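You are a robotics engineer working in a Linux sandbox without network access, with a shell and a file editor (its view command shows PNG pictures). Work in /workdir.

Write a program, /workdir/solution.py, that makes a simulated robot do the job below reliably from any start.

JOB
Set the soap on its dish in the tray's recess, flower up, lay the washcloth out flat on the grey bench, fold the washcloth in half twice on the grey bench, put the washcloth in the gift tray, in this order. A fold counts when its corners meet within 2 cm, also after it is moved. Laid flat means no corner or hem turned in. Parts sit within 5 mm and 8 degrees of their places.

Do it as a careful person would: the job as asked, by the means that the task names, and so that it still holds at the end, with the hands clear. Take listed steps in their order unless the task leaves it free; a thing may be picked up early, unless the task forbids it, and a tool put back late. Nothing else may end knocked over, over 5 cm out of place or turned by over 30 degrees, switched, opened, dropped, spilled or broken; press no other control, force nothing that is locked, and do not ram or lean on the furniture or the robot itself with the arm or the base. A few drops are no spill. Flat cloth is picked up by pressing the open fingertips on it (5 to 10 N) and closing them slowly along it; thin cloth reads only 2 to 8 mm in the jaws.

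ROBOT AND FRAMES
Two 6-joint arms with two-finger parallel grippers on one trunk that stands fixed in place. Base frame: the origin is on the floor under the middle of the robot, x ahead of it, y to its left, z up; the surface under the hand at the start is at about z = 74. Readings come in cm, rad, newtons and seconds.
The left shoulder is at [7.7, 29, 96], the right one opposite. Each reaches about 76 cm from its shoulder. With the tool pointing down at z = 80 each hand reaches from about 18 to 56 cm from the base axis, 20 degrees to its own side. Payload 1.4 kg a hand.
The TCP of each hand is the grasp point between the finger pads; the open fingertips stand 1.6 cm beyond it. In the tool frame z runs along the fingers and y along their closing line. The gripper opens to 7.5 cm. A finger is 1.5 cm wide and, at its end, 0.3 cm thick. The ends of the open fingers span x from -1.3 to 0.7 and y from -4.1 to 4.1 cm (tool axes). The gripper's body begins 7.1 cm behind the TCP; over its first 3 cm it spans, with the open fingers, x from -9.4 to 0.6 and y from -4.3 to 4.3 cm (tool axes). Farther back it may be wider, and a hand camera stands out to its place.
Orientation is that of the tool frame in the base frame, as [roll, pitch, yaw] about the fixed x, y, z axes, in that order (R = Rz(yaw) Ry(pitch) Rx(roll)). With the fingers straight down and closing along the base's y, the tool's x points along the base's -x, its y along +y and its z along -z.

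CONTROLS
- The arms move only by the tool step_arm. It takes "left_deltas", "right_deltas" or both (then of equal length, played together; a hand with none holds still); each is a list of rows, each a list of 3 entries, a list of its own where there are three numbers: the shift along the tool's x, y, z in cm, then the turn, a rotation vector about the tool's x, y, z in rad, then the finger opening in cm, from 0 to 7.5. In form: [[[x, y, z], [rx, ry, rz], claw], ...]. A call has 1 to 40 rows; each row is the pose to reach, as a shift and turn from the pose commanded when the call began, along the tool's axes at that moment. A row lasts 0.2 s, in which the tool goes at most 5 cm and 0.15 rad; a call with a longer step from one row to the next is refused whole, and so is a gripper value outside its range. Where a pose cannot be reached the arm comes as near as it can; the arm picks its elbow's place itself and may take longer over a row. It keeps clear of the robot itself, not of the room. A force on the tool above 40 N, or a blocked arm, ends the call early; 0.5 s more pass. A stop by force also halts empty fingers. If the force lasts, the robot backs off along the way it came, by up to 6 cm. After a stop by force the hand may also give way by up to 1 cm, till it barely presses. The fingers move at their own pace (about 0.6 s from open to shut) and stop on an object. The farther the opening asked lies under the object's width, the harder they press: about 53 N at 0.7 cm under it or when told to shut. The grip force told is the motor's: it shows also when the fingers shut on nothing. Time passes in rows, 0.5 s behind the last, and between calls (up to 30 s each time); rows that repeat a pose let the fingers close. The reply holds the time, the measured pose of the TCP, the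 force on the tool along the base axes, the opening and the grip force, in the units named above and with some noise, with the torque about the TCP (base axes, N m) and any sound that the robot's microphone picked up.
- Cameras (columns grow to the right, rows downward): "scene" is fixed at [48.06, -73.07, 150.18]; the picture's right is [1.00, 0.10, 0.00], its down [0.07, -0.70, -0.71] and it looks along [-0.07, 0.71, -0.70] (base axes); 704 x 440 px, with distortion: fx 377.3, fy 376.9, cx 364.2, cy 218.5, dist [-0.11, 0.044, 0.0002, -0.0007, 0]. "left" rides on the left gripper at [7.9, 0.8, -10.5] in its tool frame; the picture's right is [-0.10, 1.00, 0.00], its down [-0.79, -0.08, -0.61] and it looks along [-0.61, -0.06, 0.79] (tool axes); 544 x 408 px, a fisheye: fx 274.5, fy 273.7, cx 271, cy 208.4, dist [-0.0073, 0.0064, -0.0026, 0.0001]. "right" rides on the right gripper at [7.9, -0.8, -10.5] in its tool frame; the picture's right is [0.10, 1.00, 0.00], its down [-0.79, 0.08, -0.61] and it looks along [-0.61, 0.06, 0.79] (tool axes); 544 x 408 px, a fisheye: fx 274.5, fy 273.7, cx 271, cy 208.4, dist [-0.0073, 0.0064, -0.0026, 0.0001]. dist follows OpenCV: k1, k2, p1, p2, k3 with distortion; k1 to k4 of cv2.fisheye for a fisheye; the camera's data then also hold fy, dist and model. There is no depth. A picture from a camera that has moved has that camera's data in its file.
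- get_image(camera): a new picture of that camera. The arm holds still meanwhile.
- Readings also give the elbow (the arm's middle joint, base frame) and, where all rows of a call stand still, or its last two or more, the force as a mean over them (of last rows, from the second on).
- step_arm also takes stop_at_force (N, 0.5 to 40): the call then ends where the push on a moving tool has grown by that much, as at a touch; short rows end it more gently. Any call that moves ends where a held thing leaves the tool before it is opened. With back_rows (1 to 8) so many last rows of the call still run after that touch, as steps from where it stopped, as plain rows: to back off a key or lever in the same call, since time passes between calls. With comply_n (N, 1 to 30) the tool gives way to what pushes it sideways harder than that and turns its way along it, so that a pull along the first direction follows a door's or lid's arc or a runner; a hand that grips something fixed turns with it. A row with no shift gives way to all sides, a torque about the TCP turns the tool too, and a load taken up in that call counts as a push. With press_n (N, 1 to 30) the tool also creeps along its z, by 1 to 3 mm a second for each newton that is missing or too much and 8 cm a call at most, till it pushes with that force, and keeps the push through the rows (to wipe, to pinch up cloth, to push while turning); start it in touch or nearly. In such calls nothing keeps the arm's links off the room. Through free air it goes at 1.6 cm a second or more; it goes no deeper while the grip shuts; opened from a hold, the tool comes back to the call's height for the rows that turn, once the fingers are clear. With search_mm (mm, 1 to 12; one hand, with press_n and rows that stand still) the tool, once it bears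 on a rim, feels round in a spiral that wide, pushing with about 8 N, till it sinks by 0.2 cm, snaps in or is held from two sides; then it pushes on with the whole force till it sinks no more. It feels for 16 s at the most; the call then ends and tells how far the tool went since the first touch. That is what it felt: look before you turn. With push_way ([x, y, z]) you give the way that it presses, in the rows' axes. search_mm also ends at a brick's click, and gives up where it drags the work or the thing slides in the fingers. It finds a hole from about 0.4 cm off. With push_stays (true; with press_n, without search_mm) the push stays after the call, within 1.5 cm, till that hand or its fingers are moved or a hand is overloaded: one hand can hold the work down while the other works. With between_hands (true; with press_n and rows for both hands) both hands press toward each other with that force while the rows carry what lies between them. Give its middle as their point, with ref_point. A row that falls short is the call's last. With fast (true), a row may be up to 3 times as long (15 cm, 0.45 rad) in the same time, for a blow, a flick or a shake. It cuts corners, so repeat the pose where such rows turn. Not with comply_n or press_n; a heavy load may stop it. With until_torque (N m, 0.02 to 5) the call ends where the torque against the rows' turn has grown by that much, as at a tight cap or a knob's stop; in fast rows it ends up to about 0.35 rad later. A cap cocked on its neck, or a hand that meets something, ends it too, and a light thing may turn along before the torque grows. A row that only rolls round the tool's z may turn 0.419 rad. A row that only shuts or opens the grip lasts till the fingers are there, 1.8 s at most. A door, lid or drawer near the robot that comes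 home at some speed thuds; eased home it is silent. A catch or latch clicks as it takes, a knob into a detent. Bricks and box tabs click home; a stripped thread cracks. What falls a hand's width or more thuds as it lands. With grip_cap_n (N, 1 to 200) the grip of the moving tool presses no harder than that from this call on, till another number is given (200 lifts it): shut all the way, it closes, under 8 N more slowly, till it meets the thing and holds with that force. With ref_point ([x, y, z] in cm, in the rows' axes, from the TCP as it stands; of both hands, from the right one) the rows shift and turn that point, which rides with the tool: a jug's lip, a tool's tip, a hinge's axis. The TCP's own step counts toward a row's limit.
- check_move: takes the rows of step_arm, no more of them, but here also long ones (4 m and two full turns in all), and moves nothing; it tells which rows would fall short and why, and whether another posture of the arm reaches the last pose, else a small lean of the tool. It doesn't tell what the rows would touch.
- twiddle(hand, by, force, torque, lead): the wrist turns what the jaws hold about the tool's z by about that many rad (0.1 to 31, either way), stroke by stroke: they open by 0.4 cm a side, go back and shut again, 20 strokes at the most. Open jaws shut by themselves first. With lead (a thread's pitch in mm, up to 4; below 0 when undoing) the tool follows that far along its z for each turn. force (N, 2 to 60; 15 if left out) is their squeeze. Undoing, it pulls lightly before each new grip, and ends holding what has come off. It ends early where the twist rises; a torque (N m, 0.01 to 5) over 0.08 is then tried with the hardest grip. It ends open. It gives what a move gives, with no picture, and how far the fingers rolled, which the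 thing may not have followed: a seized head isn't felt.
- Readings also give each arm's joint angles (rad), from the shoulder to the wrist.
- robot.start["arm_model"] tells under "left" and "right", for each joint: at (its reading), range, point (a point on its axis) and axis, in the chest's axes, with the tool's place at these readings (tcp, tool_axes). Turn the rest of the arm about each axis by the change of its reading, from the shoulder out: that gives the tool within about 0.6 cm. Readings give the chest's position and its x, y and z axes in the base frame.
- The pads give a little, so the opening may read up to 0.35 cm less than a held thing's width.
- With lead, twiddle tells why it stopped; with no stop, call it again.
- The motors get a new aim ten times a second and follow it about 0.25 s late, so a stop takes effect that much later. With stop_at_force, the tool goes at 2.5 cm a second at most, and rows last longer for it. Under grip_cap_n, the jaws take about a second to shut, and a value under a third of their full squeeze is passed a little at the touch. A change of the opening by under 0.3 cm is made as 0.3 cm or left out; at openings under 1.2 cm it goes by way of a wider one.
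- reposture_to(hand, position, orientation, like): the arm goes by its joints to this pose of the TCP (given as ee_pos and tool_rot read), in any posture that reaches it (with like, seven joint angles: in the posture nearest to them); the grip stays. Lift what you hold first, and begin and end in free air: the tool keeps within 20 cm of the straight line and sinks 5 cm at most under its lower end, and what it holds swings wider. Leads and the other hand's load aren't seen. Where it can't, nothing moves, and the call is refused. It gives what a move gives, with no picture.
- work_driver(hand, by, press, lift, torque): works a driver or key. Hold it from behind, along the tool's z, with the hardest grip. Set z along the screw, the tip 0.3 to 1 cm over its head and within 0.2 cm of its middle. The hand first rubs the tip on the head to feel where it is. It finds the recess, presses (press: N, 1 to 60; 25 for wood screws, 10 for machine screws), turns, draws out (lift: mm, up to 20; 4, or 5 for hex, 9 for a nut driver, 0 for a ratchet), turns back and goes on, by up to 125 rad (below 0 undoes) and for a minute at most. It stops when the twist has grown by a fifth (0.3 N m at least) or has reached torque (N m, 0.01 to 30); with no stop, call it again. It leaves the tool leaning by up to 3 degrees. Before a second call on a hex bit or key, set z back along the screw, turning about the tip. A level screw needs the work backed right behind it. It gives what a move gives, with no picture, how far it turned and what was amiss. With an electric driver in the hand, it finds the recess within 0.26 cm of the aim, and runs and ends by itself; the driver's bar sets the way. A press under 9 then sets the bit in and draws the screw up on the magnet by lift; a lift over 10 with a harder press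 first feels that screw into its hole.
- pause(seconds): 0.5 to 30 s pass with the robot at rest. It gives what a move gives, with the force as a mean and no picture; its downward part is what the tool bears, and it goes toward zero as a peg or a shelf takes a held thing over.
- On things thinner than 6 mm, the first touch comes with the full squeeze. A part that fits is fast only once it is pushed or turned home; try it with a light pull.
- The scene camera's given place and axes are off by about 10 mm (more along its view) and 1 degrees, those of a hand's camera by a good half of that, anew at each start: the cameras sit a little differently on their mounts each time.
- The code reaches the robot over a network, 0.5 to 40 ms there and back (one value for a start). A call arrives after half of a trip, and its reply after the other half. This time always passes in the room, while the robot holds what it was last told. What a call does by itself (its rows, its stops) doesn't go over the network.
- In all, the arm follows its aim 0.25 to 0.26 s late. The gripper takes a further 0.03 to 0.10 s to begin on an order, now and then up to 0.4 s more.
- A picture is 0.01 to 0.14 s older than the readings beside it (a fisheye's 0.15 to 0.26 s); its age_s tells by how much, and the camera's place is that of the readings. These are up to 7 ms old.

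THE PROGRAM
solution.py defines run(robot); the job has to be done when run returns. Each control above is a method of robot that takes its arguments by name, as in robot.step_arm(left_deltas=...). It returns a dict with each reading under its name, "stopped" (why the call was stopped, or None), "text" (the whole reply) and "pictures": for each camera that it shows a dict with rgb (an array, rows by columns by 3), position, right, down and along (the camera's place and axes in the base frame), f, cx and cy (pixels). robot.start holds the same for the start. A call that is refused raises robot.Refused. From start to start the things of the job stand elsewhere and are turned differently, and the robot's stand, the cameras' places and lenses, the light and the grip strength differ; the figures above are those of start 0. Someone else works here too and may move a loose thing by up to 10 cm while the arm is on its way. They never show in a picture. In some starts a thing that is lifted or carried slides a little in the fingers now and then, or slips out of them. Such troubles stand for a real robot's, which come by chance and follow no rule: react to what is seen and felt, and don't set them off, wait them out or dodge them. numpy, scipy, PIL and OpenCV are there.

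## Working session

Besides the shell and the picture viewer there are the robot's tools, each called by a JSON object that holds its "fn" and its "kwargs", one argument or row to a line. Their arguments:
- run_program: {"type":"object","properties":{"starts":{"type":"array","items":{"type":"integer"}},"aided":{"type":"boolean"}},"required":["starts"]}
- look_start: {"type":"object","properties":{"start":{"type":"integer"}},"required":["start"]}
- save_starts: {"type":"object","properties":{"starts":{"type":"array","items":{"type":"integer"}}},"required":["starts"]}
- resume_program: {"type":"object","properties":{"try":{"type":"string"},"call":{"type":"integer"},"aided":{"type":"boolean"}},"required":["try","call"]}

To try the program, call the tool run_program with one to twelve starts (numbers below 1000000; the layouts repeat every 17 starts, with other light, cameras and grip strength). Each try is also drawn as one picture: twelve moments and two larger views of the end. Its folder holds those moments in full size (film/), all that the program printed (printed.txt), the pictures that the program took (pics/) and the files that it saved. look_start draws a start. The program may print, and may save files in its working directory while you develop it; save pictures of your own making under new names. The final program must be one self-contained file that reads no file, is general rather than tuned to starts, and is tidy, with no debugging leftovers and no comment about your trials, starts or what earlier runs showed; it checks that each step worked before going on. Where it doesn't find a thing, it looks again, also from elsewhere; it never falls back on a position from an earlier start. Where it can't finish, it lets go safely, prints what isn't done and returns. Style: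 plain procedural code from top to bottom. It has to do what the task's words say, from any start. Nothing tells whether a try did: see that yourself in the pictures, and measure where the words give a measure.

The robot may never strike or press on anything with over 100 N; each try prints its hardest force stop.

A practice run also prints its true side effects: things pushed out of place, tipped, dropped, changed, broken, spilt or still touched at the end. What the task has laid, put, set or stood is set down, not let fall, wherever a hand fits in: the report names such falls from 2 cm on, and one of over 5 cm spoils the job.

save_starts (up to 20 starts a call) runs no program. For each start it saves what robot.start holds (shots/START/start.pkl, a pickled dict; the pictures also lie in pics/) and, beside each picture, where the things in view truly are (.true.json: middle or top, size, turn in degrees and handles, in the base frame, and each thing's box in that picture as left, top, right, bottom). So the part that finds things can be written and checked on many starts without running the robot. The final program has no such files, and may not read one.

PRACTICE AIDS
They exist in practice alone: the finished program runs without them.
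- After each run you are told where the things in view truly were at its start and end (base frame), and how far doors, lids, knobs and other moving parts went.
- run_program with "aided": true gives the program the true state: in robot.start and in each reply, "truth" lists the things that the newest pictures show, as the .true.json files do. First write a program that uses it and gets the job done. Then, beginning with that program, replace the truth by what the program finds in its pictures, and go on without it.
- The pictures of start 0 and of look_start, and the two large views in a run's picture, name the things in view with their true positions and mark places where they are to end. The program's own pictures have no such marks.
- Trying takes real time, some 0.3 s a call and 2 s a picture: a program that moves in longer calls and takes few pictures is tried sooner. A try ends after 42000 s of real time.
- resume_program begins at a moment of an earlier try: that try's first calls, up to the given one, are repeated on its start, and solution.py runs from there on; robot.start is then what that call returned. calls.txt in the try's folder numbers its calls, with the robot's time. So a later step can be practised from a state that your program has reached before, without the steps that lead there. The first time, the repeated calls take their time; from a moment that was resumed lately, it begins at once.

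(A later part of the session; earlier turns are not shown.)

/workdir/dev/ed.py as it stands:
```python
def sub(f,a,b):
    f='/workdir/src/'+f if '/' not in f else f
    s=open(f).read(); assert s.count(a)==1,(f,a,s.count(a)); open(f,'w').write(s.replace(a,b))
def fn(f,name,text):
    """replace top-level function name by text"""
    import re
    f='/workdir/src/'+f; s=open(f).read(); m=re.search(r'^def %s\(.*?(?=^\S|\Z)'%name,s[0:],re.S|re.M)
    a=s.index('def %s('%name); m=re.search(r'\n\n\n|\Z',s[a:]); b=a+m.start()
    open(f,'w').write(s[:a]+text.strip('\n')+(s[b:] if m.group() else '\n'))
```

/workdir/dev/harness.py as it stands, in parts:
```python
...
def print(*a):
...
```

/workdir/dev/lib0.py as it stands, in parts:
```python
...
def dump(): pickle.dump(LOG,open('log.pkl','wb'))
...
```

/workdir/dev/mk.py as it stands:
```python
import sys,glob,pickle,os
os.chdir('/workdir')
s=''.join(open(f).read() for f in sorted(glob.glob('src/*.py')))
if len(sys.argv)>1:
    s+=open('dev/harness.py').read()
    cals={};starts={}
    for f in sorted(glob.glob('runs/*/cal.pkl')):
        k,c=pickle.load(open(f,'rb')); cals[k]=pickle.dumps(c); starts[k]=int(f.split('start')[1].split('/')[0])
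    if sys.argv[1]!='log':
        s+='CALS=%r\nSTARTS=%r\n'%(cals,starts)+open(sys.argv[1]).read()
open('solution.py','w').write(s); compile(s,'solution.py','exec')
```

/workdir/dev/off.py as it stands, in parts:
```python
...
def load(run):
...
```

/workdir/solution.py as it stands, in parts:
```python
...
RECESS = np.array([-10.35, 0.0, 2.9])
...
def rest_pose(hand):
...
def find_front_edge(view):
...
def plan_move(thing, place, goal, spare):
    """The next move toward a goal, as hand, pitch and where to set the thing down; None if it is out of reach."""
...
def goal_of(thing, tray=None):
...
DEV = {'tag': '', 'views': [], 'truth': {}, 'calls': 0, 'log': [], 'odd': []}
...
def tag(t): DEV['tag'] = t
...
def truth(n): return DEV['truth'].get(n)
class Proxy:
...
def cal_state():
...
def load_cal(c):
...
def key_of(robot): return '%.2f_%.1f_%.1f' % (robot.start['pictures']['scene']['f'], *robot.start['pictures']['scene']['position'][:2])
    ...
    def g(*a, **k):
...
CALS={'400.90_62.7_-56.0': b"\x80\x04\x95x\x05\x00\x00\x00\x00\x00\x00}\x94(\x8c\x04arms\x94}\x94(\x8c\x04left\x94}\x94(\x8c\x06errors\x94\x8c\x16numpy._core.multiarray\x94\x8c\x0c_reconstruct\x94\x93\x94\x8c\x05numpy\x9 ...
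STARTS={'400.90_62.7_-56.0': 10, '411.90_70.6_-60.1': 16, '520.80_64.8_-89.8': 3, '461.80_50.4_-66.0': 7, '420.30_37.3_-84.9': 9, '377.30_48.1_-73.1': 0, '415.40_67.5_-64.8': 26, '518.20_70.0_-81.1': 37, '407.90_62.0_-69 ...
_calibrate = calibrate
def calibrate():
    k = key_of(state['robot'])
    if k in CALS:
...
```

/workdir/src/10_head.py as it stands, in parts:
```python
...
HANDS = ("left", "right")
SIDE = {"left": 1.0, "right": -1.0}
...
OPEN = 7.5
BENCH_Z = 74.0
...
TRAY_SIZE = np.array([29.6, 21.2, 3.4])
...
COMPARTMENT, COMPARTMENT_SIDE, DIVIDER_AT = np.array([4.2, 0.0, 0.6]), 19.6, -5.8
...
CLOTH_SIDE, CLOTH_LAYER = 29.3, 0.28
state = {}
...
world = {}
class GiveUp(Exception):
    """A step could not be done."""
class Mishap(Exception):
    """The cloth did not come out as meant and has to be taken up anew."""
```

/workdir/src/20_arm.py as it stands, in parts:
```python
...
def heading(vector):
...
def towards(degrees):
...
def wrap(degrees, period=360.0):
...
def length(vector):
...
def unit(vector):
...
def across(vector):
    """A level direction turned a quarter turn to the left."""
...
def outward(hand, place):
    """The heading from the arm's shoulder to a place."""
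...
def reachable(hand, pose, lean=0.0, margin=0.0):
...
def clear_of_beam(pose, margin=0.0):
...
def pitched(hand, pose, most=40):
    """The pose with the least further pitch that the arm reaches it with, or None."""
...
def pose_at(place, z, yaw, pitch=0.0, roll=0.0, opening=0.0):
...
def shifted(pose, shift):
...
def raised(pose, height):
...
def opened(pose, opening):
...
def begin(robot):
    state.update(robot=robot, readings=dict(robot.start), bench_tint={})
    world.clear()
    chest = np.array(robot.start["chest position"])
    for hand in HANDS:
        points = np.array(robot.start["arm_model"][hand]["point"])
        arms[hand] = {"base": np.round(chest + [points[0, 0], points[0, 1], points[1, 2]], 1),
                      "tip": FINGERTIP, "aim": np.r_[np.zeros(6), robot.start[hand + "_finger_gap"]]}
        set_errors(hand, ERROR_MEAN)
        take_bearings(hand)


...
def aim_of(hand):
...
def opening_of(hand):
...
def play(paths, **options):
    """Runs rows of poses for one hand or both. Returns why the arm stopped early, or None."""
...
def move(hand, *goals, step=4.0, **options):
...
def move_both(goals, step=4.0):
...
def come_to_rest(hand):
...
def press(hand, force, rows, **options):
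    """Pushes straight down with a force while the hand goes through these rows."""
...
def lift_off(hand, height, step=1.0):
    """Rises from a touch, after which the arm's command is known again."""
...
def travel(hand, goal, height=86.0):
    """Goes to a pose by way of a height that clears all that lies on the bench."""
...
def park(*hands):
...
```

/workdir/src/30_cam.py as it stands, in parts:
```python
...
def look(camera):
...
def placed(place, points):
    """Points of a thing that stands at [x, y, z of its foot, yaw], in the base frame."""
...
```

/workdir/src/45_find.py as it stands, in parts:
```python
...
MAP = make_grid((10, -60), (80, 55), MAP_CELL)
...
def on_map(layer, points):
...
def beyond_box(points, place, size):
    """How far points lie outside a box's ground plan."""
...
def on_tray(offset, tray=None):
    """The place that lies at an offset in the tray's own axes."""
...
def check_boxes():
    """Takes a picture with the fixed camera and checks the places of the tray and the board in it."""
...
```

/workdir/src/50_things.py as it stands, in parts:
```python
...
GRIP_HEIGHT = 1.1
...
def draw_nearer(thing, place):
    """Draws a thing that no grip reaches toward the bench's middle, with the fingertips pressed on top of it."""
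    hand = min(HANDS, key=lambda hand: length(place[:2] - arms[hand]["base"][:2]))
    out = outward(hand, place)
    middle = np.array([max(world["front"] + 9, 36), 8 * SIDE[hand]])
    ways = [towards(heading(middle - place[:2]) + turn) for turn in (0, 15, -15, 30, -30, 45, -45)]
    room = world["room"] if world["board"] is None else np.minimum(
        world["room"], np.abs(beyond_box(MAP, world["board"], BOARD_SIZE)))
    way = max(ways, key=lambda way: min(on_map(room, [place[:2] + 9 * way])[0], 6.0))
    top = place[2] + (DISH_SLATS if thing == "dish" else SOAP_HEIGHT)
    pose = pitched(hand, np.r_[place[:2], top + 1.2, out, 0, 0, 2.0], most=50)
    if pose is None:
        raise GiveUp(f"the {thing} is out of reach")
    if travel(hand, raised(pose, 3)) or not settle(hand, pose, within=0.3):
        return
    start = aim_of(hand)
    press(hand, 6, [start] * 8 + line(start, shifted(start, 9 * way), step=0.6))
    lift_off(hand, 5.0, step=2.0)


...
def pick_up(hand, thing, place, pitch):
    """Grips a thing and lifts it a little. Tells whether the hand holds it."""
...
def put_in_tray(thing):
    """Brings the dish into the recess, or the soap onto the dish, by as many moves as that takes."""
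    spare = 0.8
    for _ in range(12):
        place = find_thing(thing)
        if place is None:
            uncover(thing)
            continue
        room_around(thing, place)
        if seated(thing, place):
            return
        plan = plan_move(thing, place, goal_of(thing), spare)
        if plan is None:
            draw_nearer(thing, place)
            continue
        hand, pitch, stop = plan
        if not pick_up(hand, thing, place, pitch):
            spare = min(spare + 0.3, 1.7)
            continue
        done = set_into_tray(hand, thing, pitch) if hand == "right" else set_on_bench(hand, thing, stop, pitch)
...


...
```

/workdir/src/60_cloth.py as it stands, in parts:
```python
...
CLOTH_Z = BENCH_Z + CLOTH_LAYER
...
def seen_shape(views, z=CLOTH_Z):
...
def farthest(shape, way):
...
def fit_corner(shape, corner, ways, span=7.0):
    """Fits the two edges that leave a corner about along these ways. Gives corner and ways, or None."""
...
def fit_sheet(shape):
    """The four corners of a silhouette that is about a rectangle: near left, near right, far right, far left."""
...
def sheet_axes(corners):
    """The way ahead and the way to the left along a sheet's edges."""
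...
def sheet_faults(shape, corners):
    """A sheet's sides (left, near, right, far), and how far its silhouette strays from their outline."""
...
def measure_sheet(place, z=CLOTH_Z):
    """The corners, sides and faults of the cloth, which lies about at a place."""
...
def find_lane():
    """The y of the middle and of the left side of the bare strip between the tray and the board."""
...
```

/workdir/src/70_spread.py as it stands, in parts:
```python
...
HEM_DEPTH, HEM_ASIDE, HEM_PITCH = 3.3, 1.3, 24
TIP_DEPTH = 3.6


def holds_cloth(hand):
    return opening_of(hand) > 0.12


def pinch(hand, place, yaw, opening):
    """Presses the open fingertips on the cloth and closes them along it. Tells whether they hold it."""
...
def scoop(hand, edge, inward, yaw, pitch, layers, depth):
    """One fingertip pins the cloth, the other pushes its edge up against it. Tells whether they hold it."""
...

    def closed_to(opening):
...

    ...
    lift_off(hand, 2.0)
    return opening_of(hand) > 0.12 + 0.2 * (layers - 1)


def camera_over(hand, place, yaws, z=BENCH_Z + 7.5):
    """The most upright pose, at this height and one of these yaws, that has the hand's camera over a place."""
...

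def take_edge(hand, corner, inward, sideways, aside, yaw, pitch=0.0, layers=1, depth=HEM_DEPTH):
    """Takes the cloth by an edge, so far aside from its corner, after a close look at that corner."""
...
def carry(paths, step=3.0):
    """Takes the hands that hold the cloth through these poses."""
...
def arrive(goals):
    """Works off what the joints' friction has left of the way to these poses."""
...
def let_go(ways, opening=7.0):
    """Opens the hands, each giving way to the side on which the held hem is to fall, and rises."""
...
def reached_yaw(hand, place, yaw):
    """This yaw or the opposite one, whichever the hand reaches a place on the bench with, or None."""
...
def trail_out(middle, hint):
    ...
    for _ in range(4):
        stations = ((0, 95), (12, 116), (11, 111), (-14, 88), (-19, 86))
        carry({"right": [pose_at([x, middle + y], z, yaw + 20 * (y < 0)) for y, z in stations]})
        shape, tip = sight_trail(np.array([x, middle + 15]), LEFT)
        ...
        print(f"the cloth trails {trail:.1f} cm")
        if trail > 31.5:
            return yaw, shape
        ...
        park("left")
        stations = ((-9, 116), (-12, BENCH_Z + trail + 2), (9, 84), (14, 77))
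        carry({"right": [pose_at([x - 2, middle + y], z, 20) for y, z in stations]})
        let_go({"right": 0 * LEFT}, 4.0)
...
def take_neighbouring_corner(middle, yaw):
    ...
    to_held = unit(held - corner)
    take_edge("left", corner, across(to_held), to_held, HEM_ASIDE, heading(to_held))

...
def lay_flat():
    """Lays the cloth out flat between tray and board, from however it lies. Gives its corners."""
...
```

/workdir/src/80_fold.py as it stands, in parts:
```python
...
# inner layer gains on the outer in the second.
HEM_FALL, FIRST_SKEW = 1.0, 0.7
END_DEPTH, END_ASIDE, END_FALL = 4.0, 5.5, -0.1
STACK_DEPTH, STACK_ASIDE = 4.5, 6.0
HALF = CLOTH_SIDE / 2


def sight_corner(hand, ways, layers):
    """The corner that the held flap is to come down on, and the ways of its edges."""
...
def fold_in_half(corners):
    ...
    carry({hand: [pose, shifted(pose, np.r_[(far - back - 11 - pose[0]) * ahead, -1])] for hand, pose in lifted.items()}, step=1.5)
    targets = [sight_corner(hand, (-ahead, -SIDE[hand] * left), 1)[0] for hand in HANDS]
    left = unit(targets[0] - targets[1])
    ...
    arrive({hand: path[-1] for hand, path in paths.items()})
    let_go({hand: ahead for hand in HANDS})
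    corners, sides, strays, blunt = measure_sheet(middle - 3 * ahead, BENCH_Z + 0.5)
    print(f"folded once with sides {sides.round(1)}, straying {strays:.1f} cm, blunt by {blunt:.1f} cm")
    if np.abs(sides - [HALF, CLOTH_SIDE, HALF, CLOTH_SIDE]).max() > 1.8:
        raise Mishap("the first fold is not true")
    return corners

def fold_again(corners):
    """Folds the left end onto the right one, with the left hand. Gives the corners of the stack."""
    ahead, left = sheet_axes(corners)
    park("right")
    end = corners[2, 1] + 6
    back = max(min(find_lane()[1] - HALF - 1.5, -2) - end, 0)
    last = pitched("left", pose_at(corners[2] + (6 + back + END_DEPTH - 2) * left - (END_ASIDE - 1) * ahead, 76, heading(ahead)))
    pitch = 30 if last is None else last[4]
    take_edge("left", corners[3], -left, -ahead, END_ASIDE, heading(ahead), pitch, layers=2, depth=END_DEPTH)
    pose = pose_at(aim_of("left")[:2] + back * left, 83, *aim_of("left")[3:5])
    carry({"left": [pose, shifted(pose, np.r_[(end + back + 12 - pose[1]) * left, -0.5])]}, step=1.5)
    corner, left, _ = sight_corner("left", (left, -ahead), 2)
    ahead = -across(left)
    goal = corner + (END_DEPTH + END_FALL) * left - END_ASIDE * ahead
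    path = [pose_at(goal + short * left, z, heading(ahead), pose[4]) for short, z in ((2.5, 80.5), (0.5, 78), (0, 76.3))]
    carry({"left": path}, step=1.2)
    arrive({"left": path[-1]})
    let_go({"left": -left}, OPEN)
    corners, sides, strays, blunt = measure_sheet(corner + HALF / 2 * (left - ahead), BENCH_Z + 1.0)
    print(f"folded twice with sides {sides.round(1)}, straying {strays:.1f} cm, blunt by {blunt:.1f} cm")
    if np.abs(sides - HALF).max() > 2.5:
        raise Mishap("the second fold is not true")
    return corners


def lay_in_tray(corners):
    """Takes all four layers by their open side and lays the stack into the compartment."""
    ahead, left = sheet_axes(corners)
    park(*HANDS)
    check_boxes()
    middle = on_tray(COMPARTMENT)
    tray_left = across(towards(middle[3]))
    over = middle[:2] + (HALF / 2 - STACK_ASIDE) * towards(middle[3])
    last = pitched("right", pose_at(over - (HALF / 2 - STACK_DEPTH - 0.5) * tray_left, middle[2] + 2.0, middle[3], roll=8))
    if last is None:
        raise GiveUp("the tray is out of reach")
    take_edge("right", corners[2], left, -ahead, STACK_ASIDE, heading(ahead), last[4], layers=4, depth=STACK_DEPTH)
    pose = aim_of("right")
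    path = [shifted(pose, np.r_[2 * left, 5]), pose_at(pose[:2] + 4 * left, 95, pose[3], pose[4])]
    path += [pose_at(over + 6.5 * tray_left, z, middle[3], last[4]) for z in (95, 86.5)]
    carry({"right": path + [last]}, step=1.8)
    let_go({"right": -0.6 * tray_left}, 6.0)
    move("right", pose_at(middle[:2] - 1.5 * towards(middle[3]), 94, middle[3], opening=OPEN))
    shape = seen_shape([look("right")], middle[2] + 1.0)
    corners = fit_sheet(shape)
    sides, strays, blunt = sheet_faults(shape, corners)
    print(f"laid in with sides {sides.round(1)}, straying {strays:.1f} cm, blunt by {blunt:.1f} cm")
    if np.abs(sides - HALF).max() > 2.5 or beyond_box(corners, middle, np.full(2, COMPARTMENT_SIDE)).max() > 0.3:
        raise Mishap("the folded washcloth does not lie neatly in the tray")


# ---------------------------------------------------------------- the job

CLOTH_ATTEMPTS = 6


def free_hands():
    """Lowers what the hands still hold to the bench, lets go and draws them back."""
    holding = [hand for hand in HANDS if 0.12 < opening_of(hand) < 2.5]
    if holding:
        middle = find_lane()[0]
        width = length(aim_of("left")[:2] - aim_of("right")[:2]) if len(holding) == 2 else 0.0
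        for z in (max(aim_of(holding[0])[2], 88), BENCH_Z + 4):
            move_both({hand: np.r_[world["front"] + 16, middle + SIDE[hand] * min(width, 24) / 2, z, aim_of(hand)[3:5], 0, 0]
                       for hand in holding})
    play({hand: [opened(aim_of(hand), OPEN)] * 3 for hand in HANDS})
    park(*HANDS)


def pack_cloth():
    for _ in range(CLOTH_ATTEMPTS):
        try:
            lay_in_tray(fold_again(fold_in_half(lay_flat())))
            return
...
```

```bash
cd /workdir && python3 - <<'E'
import sys; sys.path.insert(0,'dev')
from ed import *
# ---- things
fn('50_things.py','grips','''
def over_rim(points):
    """Whether points lie over the tray's walls or its ledge, or nearly."""
    return ((beyond_box(points, world["tray"], TRAY_SIZE) < 0.4)
            & (beyond_box(points, on_tray(COMPARTMENT), np.full(2, COMPARTMENT_SIDE)) > -0.4))


def finger_marks(pose):
    """The ground plan of the open fingers, up to the height of the tray's rim."""
    front = 1.8 + 2.3 * np.tan(np.radians(max(28 - pose[4], 0)))
    return placed(pose[:4], [[ahead, aside, 0] for aside in (-4.2, 4.2) for ahead in (-0.3, front / 2, front)])


def grips(hand, thing, place, pitch, spare=0.0):
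    """The poses of this pitch, with reach to spare, in which a hand holds a thing at a place; the roomiest first."""
    out = outward(hand, place)
    turns = wrap(place[3] + np.array([90, -90]) - out) if thing == "dish" else np.arange(-105, 106, 15)
    poses = [np.r_[place[:2], place[2] + GRIP_HEIGHT + abs(pitch) / 150, out + turn, pitch, 0, OPEN] for turn in turns]
    poses = [pose for pose in poses
             if (pose[2] > BENCH_Z + TRAY_SIZE[2] or not over_rim(finger_marks(pose)).any())
             and clear_of_beam(pose, spare)
             and all(reachable(hand, raised(pose, up), margin=spare / 9) for up in (0, 4))]

    def cramped(pose):
        failures = sum(length(pose[:2] - other[:2]) < 2 and abs(pose[3] - other[3]) < 20 for other in state["failed"])
        return failures - min(on_map(world["room"], finger_marks(pose)[::3]).min(), 1.5) + abs(pose[3] - out) / 200

    return sorted(poses, key=cramped)
''')
sub('20_arm.py','bench_tint={})','bench_tint={}, failed=[])')
sub('50_things.py','''        if not pick_up(hand, thing, place, pitch):
''','''        if not pick_up(hand, thing, place, pitch):
            state["failed"].append(aim_of(hand))
''')
sub('50_things.py','''    ways = [towards(heading(middle - place[:2]) + turn) for turn in (0, 15, -15, 30, -30, 45, -45)]
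''','''    ways = [towards(heading(middle - place[:2]) + turn) for turn in sorted(range(-75, 76, 15), key=abs)]
''')
sub('50_things.py','''    way = max(ways, key=lambda way: min(on_map(room, [place[:2] + 9 * way])[0], 6.0))
''','''    room = np.minimum(room, MAP[..., 0] - world["front"])

    def merit(way):
        past_tray = beyond_box(place[:2] + np.outer([3, 6, 9], way), world["tray"], TRAY_SIZE).min()
        return min(on_map(room, [place[:2] + 9 * way])[0], 6.0) + 3 * min(past_tray, 3.0) + way @ ways[0]

    way = max(ways, key=merit)
''')
# ---- spread
sub('70_spread.py','''TIP_DEPTH = 3.6
''','''TIP_DEPTH = 3.6
LEAST_OPENING = {1: 0.12, 2: 0.52, 4: 0.9}
''')
sub('70_spread.py','''    return opening_of(hand) > 0.12


''','''    return opening_of(hand) > LEAST_OPENING[1]


''')
sub('70_spread.py','opening_of(hand) > 0.12 + 0.2 * (layers - 1)','opening_of(hand) > LEAST_OPENING[layers]')
fn('70_spread.py','take_edge','''
def sight_from_outside(hand, corner, ways):
    """Fits a corner of several layers in a view from outside, where the upper ones do not hide the lowest."""
    pose = camera_over(hand, corner - 4.0 * ways[0] - 2.5 * ways[1], -SIDE[hand] * np.arange(90, 136, 15))
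    travel(hand, pose, height=pose[2] + 3)
    return fit_corner(seen_shape([look(hand)], CLOTH_Z + 0.1), corner, ways)


def take_edge(hand, corner, inward, sideways, aside, yaw, pitch=0.0, layers=1, depth=HEM_DEPTH):
    """Takes the cloth by an edge, so far aside from its corner, after a close look at that corner."""
    def hover():
        above = pose_at(corner + 1.5 * inward + aside * sideways, BENCH_Z + 7, yaw, pitch, opening=OPEN)
        travel(hand, above, height=BENCH_Z + 7)

    for _ in range(3):
        if layers > 1:
            fit = sight_from_outside(hand, corner, (inward, sideways))
            hover()
        else:
            hover()
            fit = fit_corner(seen_shape([look(hand)], BENCH_Z + 0.2), corner, (inward, sideways))
        corner, edge_way = (corner, sideways) if fit is None else (fit[0], fit[2])
        if scoop(hand, corner + aside * edge_way, inward, yaw, pitch, layers, depth):
            return
        let_go({hand: -inward})
    raise Mishap(f"the {hand} hand did not get hold of the washcloth's edge")


def pat(hand, corner, inward, level):
    """Presses a corner, which springs up when it is let go, flat with the fingertips."""
    place = corner + 3.5 * inward
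    yaw = reached_yaw(hand, place, heading(inward) + 90)
    if yaw is not None:
        pose = pitched(hand, pose_at(place, BENCH_Z + 1.2, yaw, opening=2.5))
        travel(hand, raised(pose, level + 2.2 - pose[2]), height=level + 6)
        press(hand, 8, [aim_of(hand)] * 14)
        lift_off(hand, 6.0, step=1.5)
''')
sub('70_spread.py','''        stations = ((0, 95), (12, 116), (11, 111), (-14, 88), (-19, 86))
''','''        stations = ((0, 95), *[(14, 116)] * 5, (10, 112), (-14, 88), (-19, 86))
''')
sub('70_spread.py','if trail > 31.5:','if trail > 30.0:')
sub('70_spread.py','''        stations = ((-9, 116), (-12, BENCH_Z + trail + 2), (9, 84), (14, 77))
''','''        top = BENCH_Z + max(trail, 18.0) + 7
        stations = ((-11, 116), *[(-13, top)] * 5, (3, top - 12), (14, top - 20), (14, 77))
''')
sub('70_spread.py','''    take_edge("left", corner, across(to_held), to_held, HEM_ASIDE, heading(to_held))''','''    yaw = heading(to_held)
    pitch = next((pitch for pitch in (16, 8) if clear_of_beam(pose_at(corner, BENCH_Z + 1, yaw, pitch), 1.5)), 0)
    take_edge("left", corner, across(to_held), to_held, HEM_ASIDE, yaw, pitch)''')
# ---- fold
sub('80_fold.py','''HEM_FALL, FIRST_SKEW = 1.0, 0.7
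END_DEPTH, END_ASIDE, END_FALL = 4.0, 5.5, -0.1
STACK_DEPTH, STACK_ASIDE = 4.5, 6.0
''','''HEM_FALL, FIRST_SKEW = 0.8, 0.7
END_DEPTH, END_ASIDE, END_FALL, END_SKEW = 4.6, 6.5, 0.2, 0.4
STACK_DEPTH, STACK_ASIDE = 5.0, 7.5
''')
fn('80_fold.py','sight_corner','''
def sight_corner(hand, ways):
    """The corner that the held hem is to come down on."""
    shape = seen_shape([look(hand)], BENCH_Z + 0.2)
    low = shape["points"][shape["seen"] & (length(shape["points"] - aim_of(hand)[:2]) < 20)]
    fit = fit_corner(shape, low[np.argmin(low @ (ways[0] + ways[1]))], ways) if len(low) else None
    if fit is None:
        raise Mishap("the corner to fold onto is not seen")
    return fit[0]
''')
sub('80_fold.py','(-ahead, -SIDE[hand] * left), 1)[0] for','(-ahead, -SIDE[hand] * left)) for')
sub('80_fold.py','''    let_go({hand: ahead for hand in HANDS})
''','''    let_go({hand: ahead for hand in HANDS})
    world["corner"] = targets[1]
    for hand, target in zip(HANDS, targets):
        pat(hand, target - FIRST_SKEW * left, unit(-ahead - SIDE[hand] * left), BENCH_Z + 1.0)
''')
sub('80_fold.py','[HALF, CLOTH_SIDE, HALF, CLOTH_SIDE]).max() > 1.8','[HALF + 0.5, CLOTH_SIDE + 0.5] * 2).max() > 2.2')
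fn('80_fold.py','fold_again','''
def fold_again(corners):
    """Folds the left end onto the right one, with the left hand. Gives the corners of the stack."""
    ahead, left = sheet_axes(corners)
    park("right")
    end = corners[2, 1] + 6
    back = max(min(find_lane()[1] - HALF - 1.5, -2) - end, 0)
    last = corners[2] + (6 + back + END_DEPTH - 2) * left - (END_ASIDE - 1) * ahead
    last = pitched("left", pose_at(last, 76, heading(ahead)))
    pitch = 30 if last is None else last[4]
    take_edge("left", corners[3], -left, -ahead, END_ASIDE, heading(ahead), pitch, layers=2, depth=END_DEPTH)
    pose = pose_at(aim_of("left")[:2] + back * left, 83, *aim_of("left")[3:5])
    carry({"left": [pose]}, step=1.5)
    expected = corners[2] + (back + 3) * left
    move("right", raised(aim_of("right"), 2), camera_over("right", expected - 6 * left, [105], z=88))
    shape = seen_shape([look("right")])
    fit = sight_from_outside("right", farthest(shape, ahead - left), (left, -ahead))
    park("right")
    if fit is None:
        raise Mishap("the corner to fold onto is not seen")
    world["corner"], left, _ = fit
    ahead = -across(left)
    goal = world["corner"] + (END_DEPTH + END_FALL) * left - (END_ASIDE + END_SKEW) * ahead
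    stations = ((12, 82.5), (2.5, 80.5), (0.5, 78), (0, 76.3))
    path = [pose_at(goal + short * left, z, heading(ahead), pose[4]) for short, z in stations]
    carry({"left": path}, step=1.2)
    arrive({"left": path[-1]})
    let_go({"left": -left}, OPEN)
    move("left", pose_at([32, 18], 96, 0, opening=OPEN))
    pat("right", world["corner"], unit(left - ahead), BENCH_Z + 2.0)
    corners, sides, strays, blunt = measure_sheet(world["corner"] + HALF / 2 * (left - ahead), BENCH_Z + 1.0)
    print(f"folded twice with sides {sides.round(1)}, straying {strays:.1f} cm, blunt by {blunt:.1f} cm")
    if np.abs(sides - HALF - 0.5).max() > 2.5:
        raise Mishap("the second fold is not true")
    return corners
''')
fn('80_fold.py','lay_in_tray','''
def lay_in_tray(corners):
    """Takes all four layers by their open side and lays the stack into the compartment, its crease first."""
    ahead, left = sheet_axes(corners)
    park(*HANDS)
    check_boxes()
    middle = on_tray(COMPARTMENT)
    tray_ahead, tray_left = towards(middle[3]), across(towards(middle[3]))
    end = middle[:2] + (HALF / 2 - STACK_ASIDE) * tray_ahead - (HALF / 2 - STACK_DEPTH - 0.3) * tray_left
    last = pitched("right", pose_at(end, middle[2] + 2.0, middle[3], roll=8))
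    if last is None:
        raise GiveUp("the tray is out of reach")
    take_edge("right", corners[2], left, -ahead, STACK_ASIDE, heading(ahead), last[4], layers=4, depth=STACK_DEPTH)
    pose, hang = aim_of("right"), HALF + 1 - STACK_DEPTH
    path = [shifted(pose, np.r_[2 * left, 5]), pose_at(pose[:2] + 5 * left, 94, pose[3], pose[4])]
    path += [pose_at(end + (hang + 2) * tray_left, z, middle[3], last[4]) for z in (94, middle[2] + hang + 1.5)]
    carry({"right": path}, step=1.8)
    arc = [pose_at(end + (hang + 2) * (1 - sine) * tray_left, last[2] + (hang - 1) * cosine, middle[3], last[4], 8 * sine)
           for cosine, sine in map(towards, (20, 40, 60, 75, 90))]
    carry({"right": arc}, step=1.5)
    press("right", 8, [aim_of("right")] * 8)
    let_go({"right": -tray_left}, 5.2)
    world["corner"] = middle[:2] + HALF / 2 * (tray_ahead - tray_left)
    pat("right", world["corner"], unit(tray_left - tray_ahead), middle[2] + 2.0)
    move("right", pose_at(middle[:2] - 3.5 * tray_ahead, 97, middle[3], opening=OPEN))
    shape = seen_shape([look("right")], middle[2] + 1.0)
    corners = fit_sheet(shape)
    sides, strays, blunt = sheet_faults(shape, corners)
    print(f"laid in with sides {sides.round(1)}, straying {strays:.1f} cm, blunt by {blunt:.1f} cm")
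    if np.abs(sides - HALF - 0.5).max() > 2.5 or beyond_box(corners, middle, np.full(2, COMPARTMENT_SIDE)).max() > 0.3:
        raise Mishap("the folded washcloth does not lie neatly in the tray")
''')
fn('80_fold.py','free_hands','''
def free_hands():
    """Lowers what the hands still hold to the bench, lets go and draws them back."""
    holding = [hand for hand in HANDS if LEAST_OPENING[1] < opening_of(hand) < 2.5]
    if holding:
        middle = find_lane()[0]
        width = min(length(aim_of("left")[:2] - aim_of("right")[:2]) - 3, 24) if len(holding) == 2 else 0.0
        for z in (max(aim_of(holding[0])[2], 88), BENCH_Z + 3):
            goals = {hand: pose_at([world["front"] + 16, middle + SIDE[hand] * width / 2], z, *aim_of(hand)[3:5])
                     for hand in holding}
            for _ in range(3):
                if not move_both(goals, step=2.0):
                    break
                come_to_rest(holding[0])
    play({hand: [opened(aim_of(hand), OPEN)] * 3 for hand in HANDS})
    park(*HANDS)
''')
E
grep -n "def lay_toward_robot" -A10 src/70_spread.py | head -3; sed -n 1,400p dev/lg.py | head -20
```

```text
261:def lay_toward_robot(middle, width, turns):
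262-    """Lifts the cloth by two neighbouring corners, brushes its hem back and lays it down. Gives its middle."""
263-    end = max(world["front"] + 3.5, 26) + HEM_DEPTH + 0.5
import sys; sys.path.insert(0,'/workdir/dev')
from off import *
np.set_printoptions(precision=1)
run=sys.argv[1]; load(run); L=pickle.load(open('runs/'+run+'/log.pkl','rb'))['log']; a,b=map(int,sys.argv[2:4])
for n,t,r in L:
    if a<=n<=b:
        state['readings']=r; o=f"#{n} {r['time_s']:.1f}"
        for h in (sys.argv[4:] or HANDS): o+=f" {h[0]}{true_pose(h)[:6]} F{np.array(r[h+'_contact_force']).round(0)} g{r[h+'_finger_gap']} f{r[h+'_finger_force']:.0f}"
        print(o,(r['stopped'] or '')[:50])
```

```bash
cd /workdir && python3 - <<'E'
import sys; sys.path.insert(0,'dev')
from ed import *
fn('70_spread.py','sight_from_outside','''
def sight_from_outside(hand, corner, ways):
    """Fits a corner of several layers in a view from outside, where the upper ones do not hide the lowest."""
    for _ in range(3):
        pose = camera_over(hand, corner - 4.0 * ways[0] - 2.5 * ways[1], -SIDE[hand] * np.arange(90, 136, 15))
        travel(hand, pose, height=pose[2] + 3 * (length(aim_of(hand)[:2] - pose[:2]) > 8))
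        shape = seen_shape([look(hand)], CLOTH_Z + 0.1)
        tip = farthest(shape, -ways[0] - ways[1])
        fit = fit_corner(shape, corner if length(tip - corner) < 2.5 else tip, ways)
        if fit is not None and length(fit[0] - corner) < 3.0:
            return fit
        corner = tip
    raise Mishap("the washcloth's corner is not seen")
''')
sub('80_fold.py','''    expected = corners[2] + (back + 3) * left
    move("right", raised(aim_of("right"), 2), camera_over("right", expected - 6 * left, [105], z=88))
    shape = seen_shape([look("right")])
    fit = sight_from_outside("right", farthest(shape, ahead - left), (left, -ahead))
    park("right")
    if fit is None:
        raise Mishap("the corner to fold onto is not seen")
    world["corner"], left, _ = fit
''','''    world["corner"], left, _ = sight_from_outside("right", corners[2] + (back + 1.0) * left, (left, -ahead))
    park("right")
''')
sub('80_fold.py','end + (hang + 2) * tray_left','end + (hang + 3) * tray_left')
sub('80_fold.py','end + (hang + 2) * (1','end + (hang + 3) * (1')
E
cat > dev/d5.py <<'E'
_calibrate = calibrate
def calibrate():
    k = key_of(state['robot'])
    if k in CALS:
        load_cal(pickle.loads(CALS[k])); move_both({h: opened(rest_pose(h), OPEN) for h in HANDS})
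        world['tray'][3] = wrap(world['tray'][3], 180); world['front'] = find_front_edge(look('scene'))
    else:
        _calibrate(); pickle.dump((k, cal_state()), open('cal.pkl', 'wb'))
def own(): return np.array(truth('washcloth')['own_corners'])
def rel(ahead):
    C = own()[DEV['order']]; return np.c_[(C[1:, :2] - C[0, :2]) @ np.c_[ahead, across(ahead)], C[1:, 2] - C[0, 2]].round(1).tolist()
def spread_xy():
    C = own()[:, :2]; return round(length(C[:, None] - C).max(), 2)
def pictures(name, z=0.0, yaw0=0.0):
    c = own()[:, :2].mean(0)
    for i, (yaw, pitch, off, h) in enumerate(((-45, 20, -1, 81), (0, 25, -1, 81), (90, 25, 0, 81), (130, 0, 0, 81))):
        try:
            pose = pose_at(c + off * towards(yaw0 + yaw), h + z, yaw0 + yaw, pitch, opening=OPEN)
            if i == 3: pose = camera_over('right', c + [4.5, -4.5], [105, 120, 135], h + z)
            (travel if i == 0 else move)('right', pose)
            tag(f'{name}_p{i}'); look('right')
        except (GiveUp, Mishap) as e: print('pic', i, e)
_let_go = let_go
def let_go(ways, opening=7.0):
    if DEV['stack'] and DEV['stack'][-1] in ('fold_again', 'fold_in_half'):
        tag('before_release'); look(list(ways)[0])
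    _let_go(ways, opening)
_pat = pat
def pat(hand, corner, inward, level):
    tag('before_pat'); look('scene'); before = own()
    _pat(hand, corner, inward, level)
    tag('after_pat'); look('scene'); near = length(before[:, :2] - corner) < 6
    print('PAT', hand, (own() - before)[near].round(1).tolist(), 'z', (own()[near, 2] - 74).round(1).tolist())
_fold1 = fold_in_half
def fold_in_half(corners):
    C = own(); near = np.argsort(C[:, 0])[:2]; far = np.argsort(C[:, 0])[2:]
    B, Cc = near[np.argsort(C[near, 1])]; A, D = far[np.argsort(C[far, 1])]; DEV['order'] = [A, B, Cc, D]
    return _fold1(corners)
_lay = lay_in_tray
def lay_in_tray(corners):
    print('FOLDED', rel(sheet_axes(corners)[0]), 'spread', spread_xy())
    park('left'); pictures('fold2')
    ok = True
    try: _lay(corners)
    except Mishap as m:
        ok = False; print('mishap', m)
        if 'neatly' not in str(m): raise
    print('INTRAY', rel(towards(world['tray'][3])), 'spread', spread_xy(), 'ok', ok)
    pictures('tray', 3.0, world['tray'][3])
    if not ok or state['readings']['time_s'] < 560: raise Mishap('again')
def pack_cloth():
    while state['readings']['time_s'] < 680:
        try:
            lay_in_tray(fold_again(fold_in_half(lay_flat())))
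            return
        except Mishap as mishap:
            print(f"starting over with the washcloth: {mishap}")
            free_hands()
E
python3 dev/mk.py dev/d5.py && python3 -m pyflakes solution.py 2>/dev/null | head; cat > /tmp/t.py <<'E'
import sys; sys.path.insert(0,'/workdir/dev')
from off import *
V=load('runs/016_start11'); world['dish']=RECESS
for p in ([34.6,-28.2,74,0],[28.6,-42.5,74,0],[28,-8.4,74,0],[50,-40,74.6,0],[45,-33,74.6,0]):
    p=np.array(p,float); t=time.time(); print(p,beyond_box(p,world['tray'],TRAY_SIZE),plan_move('soap',p,goal_of('soap'),0.8),time.time()-t); 
    pl=plan_move('soap',p,goal_of('soap'),0.8)
    if pl: print([int(g[3]) for g in grips(pl[0],'soap',p,pl[1])])
E
python3 /tmp/t.py
```

```text
[ 34.6 -28.2  74.    0. ] 2.9819507412751403 ('right', 0, array([ 35.8 , -41.76,  78.8 ,   8.94])) 0.017832517623901367
[78, 93, 108]
[ 28.6 -42.5  74.    0. ] 2.7806034494852803 None 0.03237605094909668
[28.  -8.4 74.   0. ] 23.56696377105157 ('right', 0, array([ 35.8 , -41.76,  78.8 ,   8.94])) 0.022398948669433594
[44, 29, 59, 14, 74, 0, 89, -15, 104, -30, 119, -45, -60]
[ 50.  -40.   74.6   0. ] -10.132488194926712 ('right', 0, array([ 35.8 , -41.76,  78.8 ,   8.94])) 0.018651247024536133
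[-12, 2, -27, -42, 17, -57, 32, -72, 47, -87, 62, -102, 77, -117, 92]
[ 45.  -33.   74.6   0. ] -3.375650202270757 ('right', 0, array([ 35.8 , -41.76,  78.8 ,   8.94])) 0.011788129806518555
[10, 25, -64, -79, -94]
```

{"fn": "run_program", "kwargs": {
  "starts": [0,2,3,6,7,8,9,10,11,12,14,15],
  "aided": true
}}

```text
start 0: the program ran to its end; ended at 713 s after 426 calls; force stops 0; side effects: none; picture: runs/017_start0/film.png
truly, at the start (base frame, cm): wooden gift tray middle [55.9, -31.4, 75.7], turned 173.0 degrees; soap dish middle [54.0, 34.5, 76.1], turned -3.0 degrees; round soap middle [48.8, 8.3, 75.2], turned -11.0 degrees; washcloth middle [52.7, -4.7, 76.4], its own corners [[55.6, 1.1, 74.3], [46.8, -4.0, 74.3], [49.0, -19.6, 75.3], [58.9, 1.4, 74.3]], 31% lying open; grey bench top [73.5, -3.5, 74.0], turned -90.0 degrees; gift tray top [60.1, -31.9, 74.6], turned 173.0 degrees; dish board middle [53.7, 29.5, 74.4], turned -93.0 degrees
truly, at the end (base frame, cm): wooden gift tray middle [55.9, -31.4, 75.7], turned 173.0 degrees; soap dish middle [45.7, -30.3, 78.0], turned -8.0 degrees; round soap middle [45.6, -30.2, 79.9], turned -9.0 degrees; washcloth middle [53.1, 1.2, 75.0], its own corners [[57.2, 18.5, 75.7], [48.1, 2.3, 75.3], [49.0, -6.8, 76.6], [48.7, -0.2, 74.3]], 53% lying open; grey bench top [73.5, -3.5, 74.0], turned -90.0 degrees; gift tray top [60.1, -31.9, 74.6], turned 173.0 degrees; dish board middle [53.7, 29.5, 74.4], turned -93.0 degrees

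start 2: the program ran to its end; ended at 751 s after 439 calls; force stops 0; side effects: none; picture: runs/017_start2/film.png
truly, at the start (base frame, cm): wooden gift tray middle [38.8, -30.9, 75.7], turned -178.0 degrees; soap dish middle [24.8, 25.7, 75.2], turned 171.0 degrees; round soap middle [33.9, 10.5, 75.2], turned 24.0 degrees; washcloth middle [37.7, -4.8, 76.4], its own corners [[40.6, 1.1, 74.3], [31.8, -4.0, 74.3], [34.0, -20.1, 74.3], [43.7, 1.4, 74.3]], 31% lying open; grey bench top [58.5, -3.5, 74.0], turned -90.0 degrees; gift tray top [43.0, -30.7, 74.6], turned -178.0 degrees; dish board middle [37.6, 27.9, 74.4], turned -90.0 degrees
truly, at the end (base frame, cm): wooden gift tray middle [38.9, -30.7, 75.7], turned -178.0 degrees; soap dish middle [28.7, -30.8, 78.0], turned -178.0 degrees; round soap middle [28.5, -30.9, 79.9], turned 25.0 degrees; washcloth middle [38.5, 3.8, 75.4], its own corners [[40.4, -7.4, 76.0], [28.9, -9.8, 74.3], [30.3, 2.4, 77.2], [41.3, 9.5, 75.2]], 38% lying open; grey bench top [58.5, -3.5, 74.0], turned -90.0 degrees; gift tray top [43.1, -30.6, 74.6], turned -178.0 degrees; dish board middle [37.6, 27.9, 74.4], turned -90.0 degrees

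start 3: the program ran to its end; ended at 818 s after 495 calls; force stops 0; side effects: none; picture: runs/017_start3/film.png
truly, at the start (base frame, cm): wooden gift tray middle [47.1, -32.5, 75.7], turned 165.0 degrees; soap dish middle [45.6, 32.5, 76.1], turned -3.0 degrees; round soap middle [30.7, 21.0, 75.2], turned -85.0 degrees; washcloth middle [42.7, -4.7, 76.4], its own corners [[45.6, 1.1, 74.3], [36.8, -4.0, 74.3], [39.1, -19.0, 75.8], [48.8, 1.6, 74.3]], 31% lying open; grey bench top [63.5, -3.5, 74.0], turned -90.0 degrees; gift tray top [51.2, -33.6, 74.6], turned 165.0 degrees; dish board middle [45.3, 27.5, 74.4], turned -93.0 degrees
truly, at the end (base frame, cm): wooden gift tray middle [47.4, -33.0, 75.7], turned 165.0 degrees; soap dish middle [37.6, -30.7, 78.0], turned -15.0 degrees; round soap middle [37.4, -30.4, 79.9], turned -86.0 degrees; washcloth middle [40.6, -5.3, 74.6], its own corners [[36.3, -10.8, 74.8], [56.8, 8.5, 75.7], [50.9, -20.4, 74.6], [22.6, -14.2, 74.4]], 74% lying open; grey bench top [63.5, -3.5, 74.0], turned -90.0 degrees; gift tray top [51.5, -34.1, 74.6], turned 165.0 degrees; dish board middle [45.3, 27.5, 74.4], turned -93.0 degrees

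start 6: the program ran to its end; ended at 889 s after 498 calls; force stops 0; side effects: none; picture: runs/017_start6/film.png
truly, at the start (base frame, cm): wooden gift tray middle [57.9, -40.1, 75.7], turned -172.0 degrees; soap dish middle [40.2, 8.6, 75.2], turned -4.0 degrees; round soap middle [40.2, -2.3, 75.2], turned -119.0 degrees; washcloth middle [52.6, -14.8, 76.5], its own corners [[55.6, -9.0, 74.3], [46.8, -14.0, 74.3], [49.0, -30.2, 74.3], [58.5, -8.6, 74.3]], 31% lying open; grey bench top [73.5, -13.5, 74.0], turned -90.0 degrees; gift tray top [62.1, -39.6, 74.6], turned -172.0 degrees; dish board middle [55.6, 19.5, 74.4], turned -114.0 degrees
truly, at the end (base frame, cm): wooden gift tray middle [57.9, -40.2, 75.7], turned -172.0 degrees; soap dish middle [47.8, -41.7, 78.0], turned -172.0 degrees; round soap middle [47.7, -41.5, 79.9], turned -114.0 degrees; washcloth middle [48.9, -8.0, 74.4], its own corners [[37.5, -25.6, 74.4], [43.5, 0.5, 74.9], [59.2, 9.8, 74.9], [66.1, -19.0, 74.3]], 93% lying open; grey bench top [73.5, -13.5, 74.0], turned -90.0 degrees; gift tray top [62.1, -39.6, 74.6], turned -172.0 degrees; dish board middle [55.6, 19.5, 74.4], turned -114.0 degrees

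start 7: the program ran to its end; ended at 1031 s after 603 calls; force stops 0; side effects: none; picture: runs/017_start7/film.png
truly, at the start (base frame, cm): wooden gift tray middle [42.2, -22.2, 75.7], turned 174.0 degrees; soap dish middle [26.8, 30.0, 75.2], turned 0.0 degrees; round soap middle [47.6, 16.7, 75.2], turned -77.0 degrees; washcloth middle [37.6, 5.2, 76.5], its own corners [[40.6, 11.1, 74.3], [31.8, 6.0, 74.3], [34.0, -10.2, 74.3], [43.5, 11.4, 74.3]], 31% lying open; grey bench top [58.5, 6.5, 74.0], turned -90.0 degrees; gift tray top [46.4, -22.6, 74.6], turned 174.0 degrees; dish board middle [40.7, 37.0, 74.4], turned -77.0 degrees
truly, at the end (base frame, cm): wooden gift tray middle [42.2, -22.2, 75.7], turned 174.0 degrees; soap dish middle [32.1, -21.1, 78.0], turned -6.0 degrees; round soap middle [32.0, -21.0, 79.9], turned -75.0 degrees; washcloth middle [45.9, -23.1, 75.8], its own corners [[51.2, -31.9, 75.2], [51.6, -31.2, 76.1], [50.8, -30.3, 76.9], [52.2, -31.0, 74.9]], 27% lying open; grey bench top [58.5, 6.5, 74.0], turned -90.0 degrees; gift tray top [46.4, -22.6, 74.6], turned 174.0 degrees; dish board middle [40.7, 37.0, 74.4], turned -77.0 degrees

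start 8: the program ran to its end; ended at 831 s after 474 calls; force stops 0; side effects: none; picture: runs/017_start8/film.png
truly, at the start (base frame, cm): wooden gift tray middle [53.7, -40.6, 75.7], turned -158.0 degrees; soap dish middle [63.4, -11.6, 75.2], turned -41.0 degrees; round soap middle [36.4, 17.1, 75.2], turned 96.0 degrees; washcloth middle [47.6, -14.8, 76.5], its own corners [[50.6, -9.0, 74.3], [41.8, -14.0, 74.3], [44.0, -30.2, 74.3], [53.5, -8.6, 74.3]], 31% lying open; grey bench top [68.5, -13.5, 74.0], turned -90.0 degrees; gift tray top [57.6, -39.1, 74.6], turned -158.0 degrees; dish board middle [50.9, 17.8, 74.4], turned -72.0 degrees
truly, at the end (base frame, cm): wooden gift tray middle [53.9, -41.3, 75.7], turned -157.0 degrees; soap dish middle [44.6, -45.3, 78.0], turned -158.0 degrees; round soap middle [44.7, -45.1, 79.9], turned 92.0 degrees; washcloth middle [42.7, -7.1, 75.6], its own corners [[32.6, -13.1, 74.3], [41.3, -18.0, 76.8], [50.0, -5.4, 74.3], [36.3, 8.8, 75.7]], 37% lying open; grey bench top [68.5, -13.5, 74.0], turned -90.0 degrees; gift tray top [57.8, -39.6, 74.6], turned -157.0 degrees; dish board middle [50.9, 17.8, 74.4], turned -72.0 degrees

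start 9: the program ran to its end; ended at 1062 s after 624 calls; force stops 0; side effects: none; picture: runs/017_start9/film.png
truly, at the start (base frame, cm): wooden gift tray middle [42.6, -36.1, 75.7], turned 179.0 degrees; soap dish middle [43.1, 32.7, 76.1], turned 10.0 degrees; round soap middle [27.8, 26.9, 75.2], turned 105.0 degrees; washcloth middle [42.6, -4.8, 76.5], its own corners [[45.6, 1.1, 74.3], [36.8, -4.0, 74.3], [39.0, -20.2, 74.3], [48.5, 1.4, 74.3]], 31% lying open; grey bench top [63.5, -3.5, 74.0], turned -90.0 degrees; gift tray top [46.8, -36.1, 74.6], turned 179.0 degrees; dish board middle [44.0, 27.7, 74.4], turned -80.0 degrees
truly, at the end (base frame, cm): wooden gift tray middle [42.6, -36.1, 75.7], turned 179.0 degrees; soap dish middle [32.5, -35.8, 78.0], turned 179.0 degrees; round soap middle [32.5, -35.7, 79.9], turned 104.0 degrees; washcloth middle [46.9, -36.5, 75.8], its own corners [[53.5, -44.6, 75.9], [52.1, -45.6, 74.9], [51.9, -43.8, 74.9], [54.1, -43.0, 76.7]], 28% lying open; grey bench top [63.5, -3.5, 74.0], turned -90.0 degrees; gift tray top [46.8, -36.1, 74.6], turned 179.0 degrees; dish board middle [44.0, 27.7, 74.4], turned -80.0 degrees

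start 10: the program ran to its end; ended at 1066 s after 611 calls; force stops 0; side effects: none; picture: runs/017_start10/film.png
truly, at the start (base frame, cm): wooden gift tray middle [42.6, -30.0, 75.7], turned 178.0 degrees; soap dish middle [46.1, 39.8, 76.1], turned -8.0 degrees; round soap middle [29.7, 14.3, 75.2], turned -60.0 degrees; washcloth middle [42.6, 0.2, 76.5], its own corners [[45.6, 6.1, 74.3], [36.8, 1.0, 74.3], [39.0, -15.2, 74.3], [48.5, 6.4, 74.3]], 31% lying open; grey bench top [63.5, 1.5, 74.0], turned -90.0 degrees; gift tray top [46.8, -30.2, 74.6], turned 178.0 degrees; dish board middle [45.4, 34.9, 74.4], turned -98.0 degrees
truly, at the end (base frame, cm): wooden gift tray middle [42.6, -30.0, 75.7], turned 178.0 degrees; soap dish middle [32.5, -29.5, 78.0], turned -3.0 degrees; round soap middle [32.3, -29.5, 79.9], turned -62.0 degrees; washcloth middle [46.8, -30.9, 75.8], its own corners [[53.2, -36.8, 77.0], [53.1, -38.9, 76.0], [53.6, -38.9, 75.4], [52.9, -38.1, 74.9]], 26% lying open; grey bench top [63.5, 1.5, 74.0], turned -90.0 degrees; gift tray top [46.8, -30.2, 74.6], turned 178.0 degrees; dish board middle [45.4, 34.9, 74.4], turned -98.0 degrees

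start 11: the program ran to its end; ended at 777 s after 451 calls; force stops 0; side effects: none; picture: runs/017_start11/film.png
truly, at the start (base frame, cm): wooden gift tray middle [47.2, -40.0, 75.7], turned -173.0 degrees; soap dish middle [44.2, 22.0, 76.1], turned -21.0 degrees; round soap middle [58.6, 6.1, 75.2], turned -20.0 degrees; washcloth middle [42.7, -14.8, 76.4], its own corners [[45.6, -8.9, 74.3], [36.8, -14.0, 74.3], [39.0, -30.1, 74.3], [48.7, -8.6, 74.3]], 31% lying open; grey bench top [63.5, -13.5, 74.0], turned -90.0 degrees; gift tray top [51.4, -39.5, 74.6], turned -173.0 degrees; dish board middle [42.4, 17.3, 74.4], turned -111.0 degrees
truly, at the end (base frame, cm): wooden gift tray middle [47.3, -40.0, 75.7], turned -173.0 degrees; soap dish middle [37.1, -41.2, 78.0], turned -173.0 degrees; round soap middle [37.1, -41.3, 79.9], turned -45.0 degrees; washcloth middle [39.9, -6.1, 75.4], its own corners [[49.7, 3.7, 74.5], [39.9, -13.3, 77.2], [34.2, -15.0, 74.5], [31.3, 7.9, 77.8]], 42% lying open; grey bench top [63.5, -13.5, 74.0], turned -90.0 degrees; gift tray top [51.4, -39.5, 74.6], turned -173.0 degrees; dish board middle [42.4, 17.3, 74.4], turned -111.0 degrees

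start 12: the program ran to its end; ended at 742 s after 437 calls; force stops 0; side effects: none; picture: runs/017_start12/film.png
truly, at the start (base frame, cm): wooden gift tray middle [52.8, -29.3, 75.7], turned 175.0 degrees; soap dish middle [41.0, 24.6, 75.2], turned 29.0 degrees; round soap middle [55.2, -9.3, 75.2], turned -111.0 degrees; washcloth middle [52.5, 0.2, 76.4], its own corners [[55.6, 6.0, 74.3], [46.8, 1.0, 74.3], [48.8, -15.3, 74.3], [61.9, 6.5, 74.4]], 32% lying open; grey bench top [73.5, 1.5, 74.0], turned -90.0 degrees; gift tray top [57.0, -29.7, 74.6], turned 175.0 degrees; dish board middle [55.6, 36.2, 74.4], turned -78.0 degrees
truly, at the end (base frame, cm): wooden gift tray middle [52.8, -29.3, 75.7], turned 175.0 degrees; soap dish middle [42.6, -28.4, 78.0], turned 175.0 degrees; round soap middle [42.6, -28.4, 79.9], turned -121.0 degrees; washcloth middle [54.7, 0.8, 75.0], its own corners [[45.8, -3.7, 76.9], [53.9, 4.1, 74.3], [51.0, 19.6, 74.3], [49.7, -6.1, 74.3]], 48% lying open; grey bench top [73.5, 1.5, 74.0], turned -90.0 degrees; gift tray top [57.0, -29.7, 74.6], turned 175.0 degrees; dish board middle [55.6, 36.2, 74.4], turned -78.0 degrees

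start 14: the program ran to its end; ended at 765 s after 440 calls; force stops 0; side effects: none; picture: runs/017_start14/film.png
truly, at the start (base frame, cm): wooden gift tray middle [50.7, -36.1, 75.7], turned -172.0 degrees; soap dish middle [63.9, 6.8, 75.2], turned -166.0 degrees; round soap middle [34.2, -3.4, 75.2], turned -62.0 degrees; washcloth middle [47.6, -9.8, 76.5], its own corners [[50.6, -3.9, 74.3], [41.8, -9.0, 74.3], [44.0, -25.2, 74.3], [53.5, -3.6, 74.3]], 31% lying open; grey bench top [68.5, -8.5, 74.0], turned -90.0 degrees; gift tray top [54.9, -35.5, 74.6], turned -172.0 degrees; dish board middle [47.6, 24.5, 74.4], turned -71.0 degrees
truly, at the end (base frame, cm): wooden gift tray middle [50.7, -36.1, 75.7], turned -172.0 degrees; soap dish middle [40.7, -37.3, 78.0], turned -172.0 degrees; round soap middle [40.6, -37.3, 79.9], turned -57.0 degrees; washcloth middle [51.5, -3.9, 74.9], its own corners [[40.2, -12.9, 74.3], [40.2, -5.4, 74.3], [56.7, 15.7, 74.3], [45.3, -5.8, 74.3]], 52% lying open; grey bench top [68.5, -8.5, 74.0], turned -90.0 degrees; gift tray top [54.9, -35.5, 74.6], turned -172.0 degrees; dish board middle [47.6, 24.5, 74.4], turned -71.0 degrees

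start 15: the program ran to its end; ended at 848 s after 494 calls; force stops 0; side effects: none; picture: runs/017_start15/film.png
truly, at the start (base frame, cm): wooden gift tray middle [47.9, -33.1, 75.7], turned 169.0 degrees; soap dish middle [47.6, 32.2, 76.1], turned -29.0 degrees; round soap middle [58.5, -4.0, 75.2], turned 144.0 degrees; washcloth middle [42.6, -4.8, 76.5], its own corners [[45.6, 1.1, 74.3], [36.8, -4.0, 74.3], [39.0, -20.2, 74.3], [48.5, 1.4, 74.3]], 31% lying open; grey bench top [63.5, -3.5, 74.0], turned -90.0 degrees; gift tray top [52.0, -33.9, 74.6], turned 169.0 degrees; dish board middle [45.2, 27.9, 74.4], turned -119.0 degrees
truly, at the end (base frame, cm): wooden gift tray middle [47.9, -33.1, 75.7], turned 169.0 degrees; soap dish middle [37.9, -31.3, 78.0], turned -11.0 degrees; round soap middle [37.6, -31.4, 79.9], turned 145.0 degrees; washcloth middle [52.2, -34.0, 75.8], its own corners [[57.4, -40.9, 77.0], [57.1, -42.8, 76.0], [56.5, -43.2, 75.5], [57.8, -42.3, 74.9]], 27% lying open; grey bench top [63.5, -3.5, 74.0], turned -90.0 degrees; gift tray top [52.0, -33.9, 74.6], turned 169.0 degrees; dish board middle [45.2, 27.9, 74.4], turned -119.0 degrees
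```

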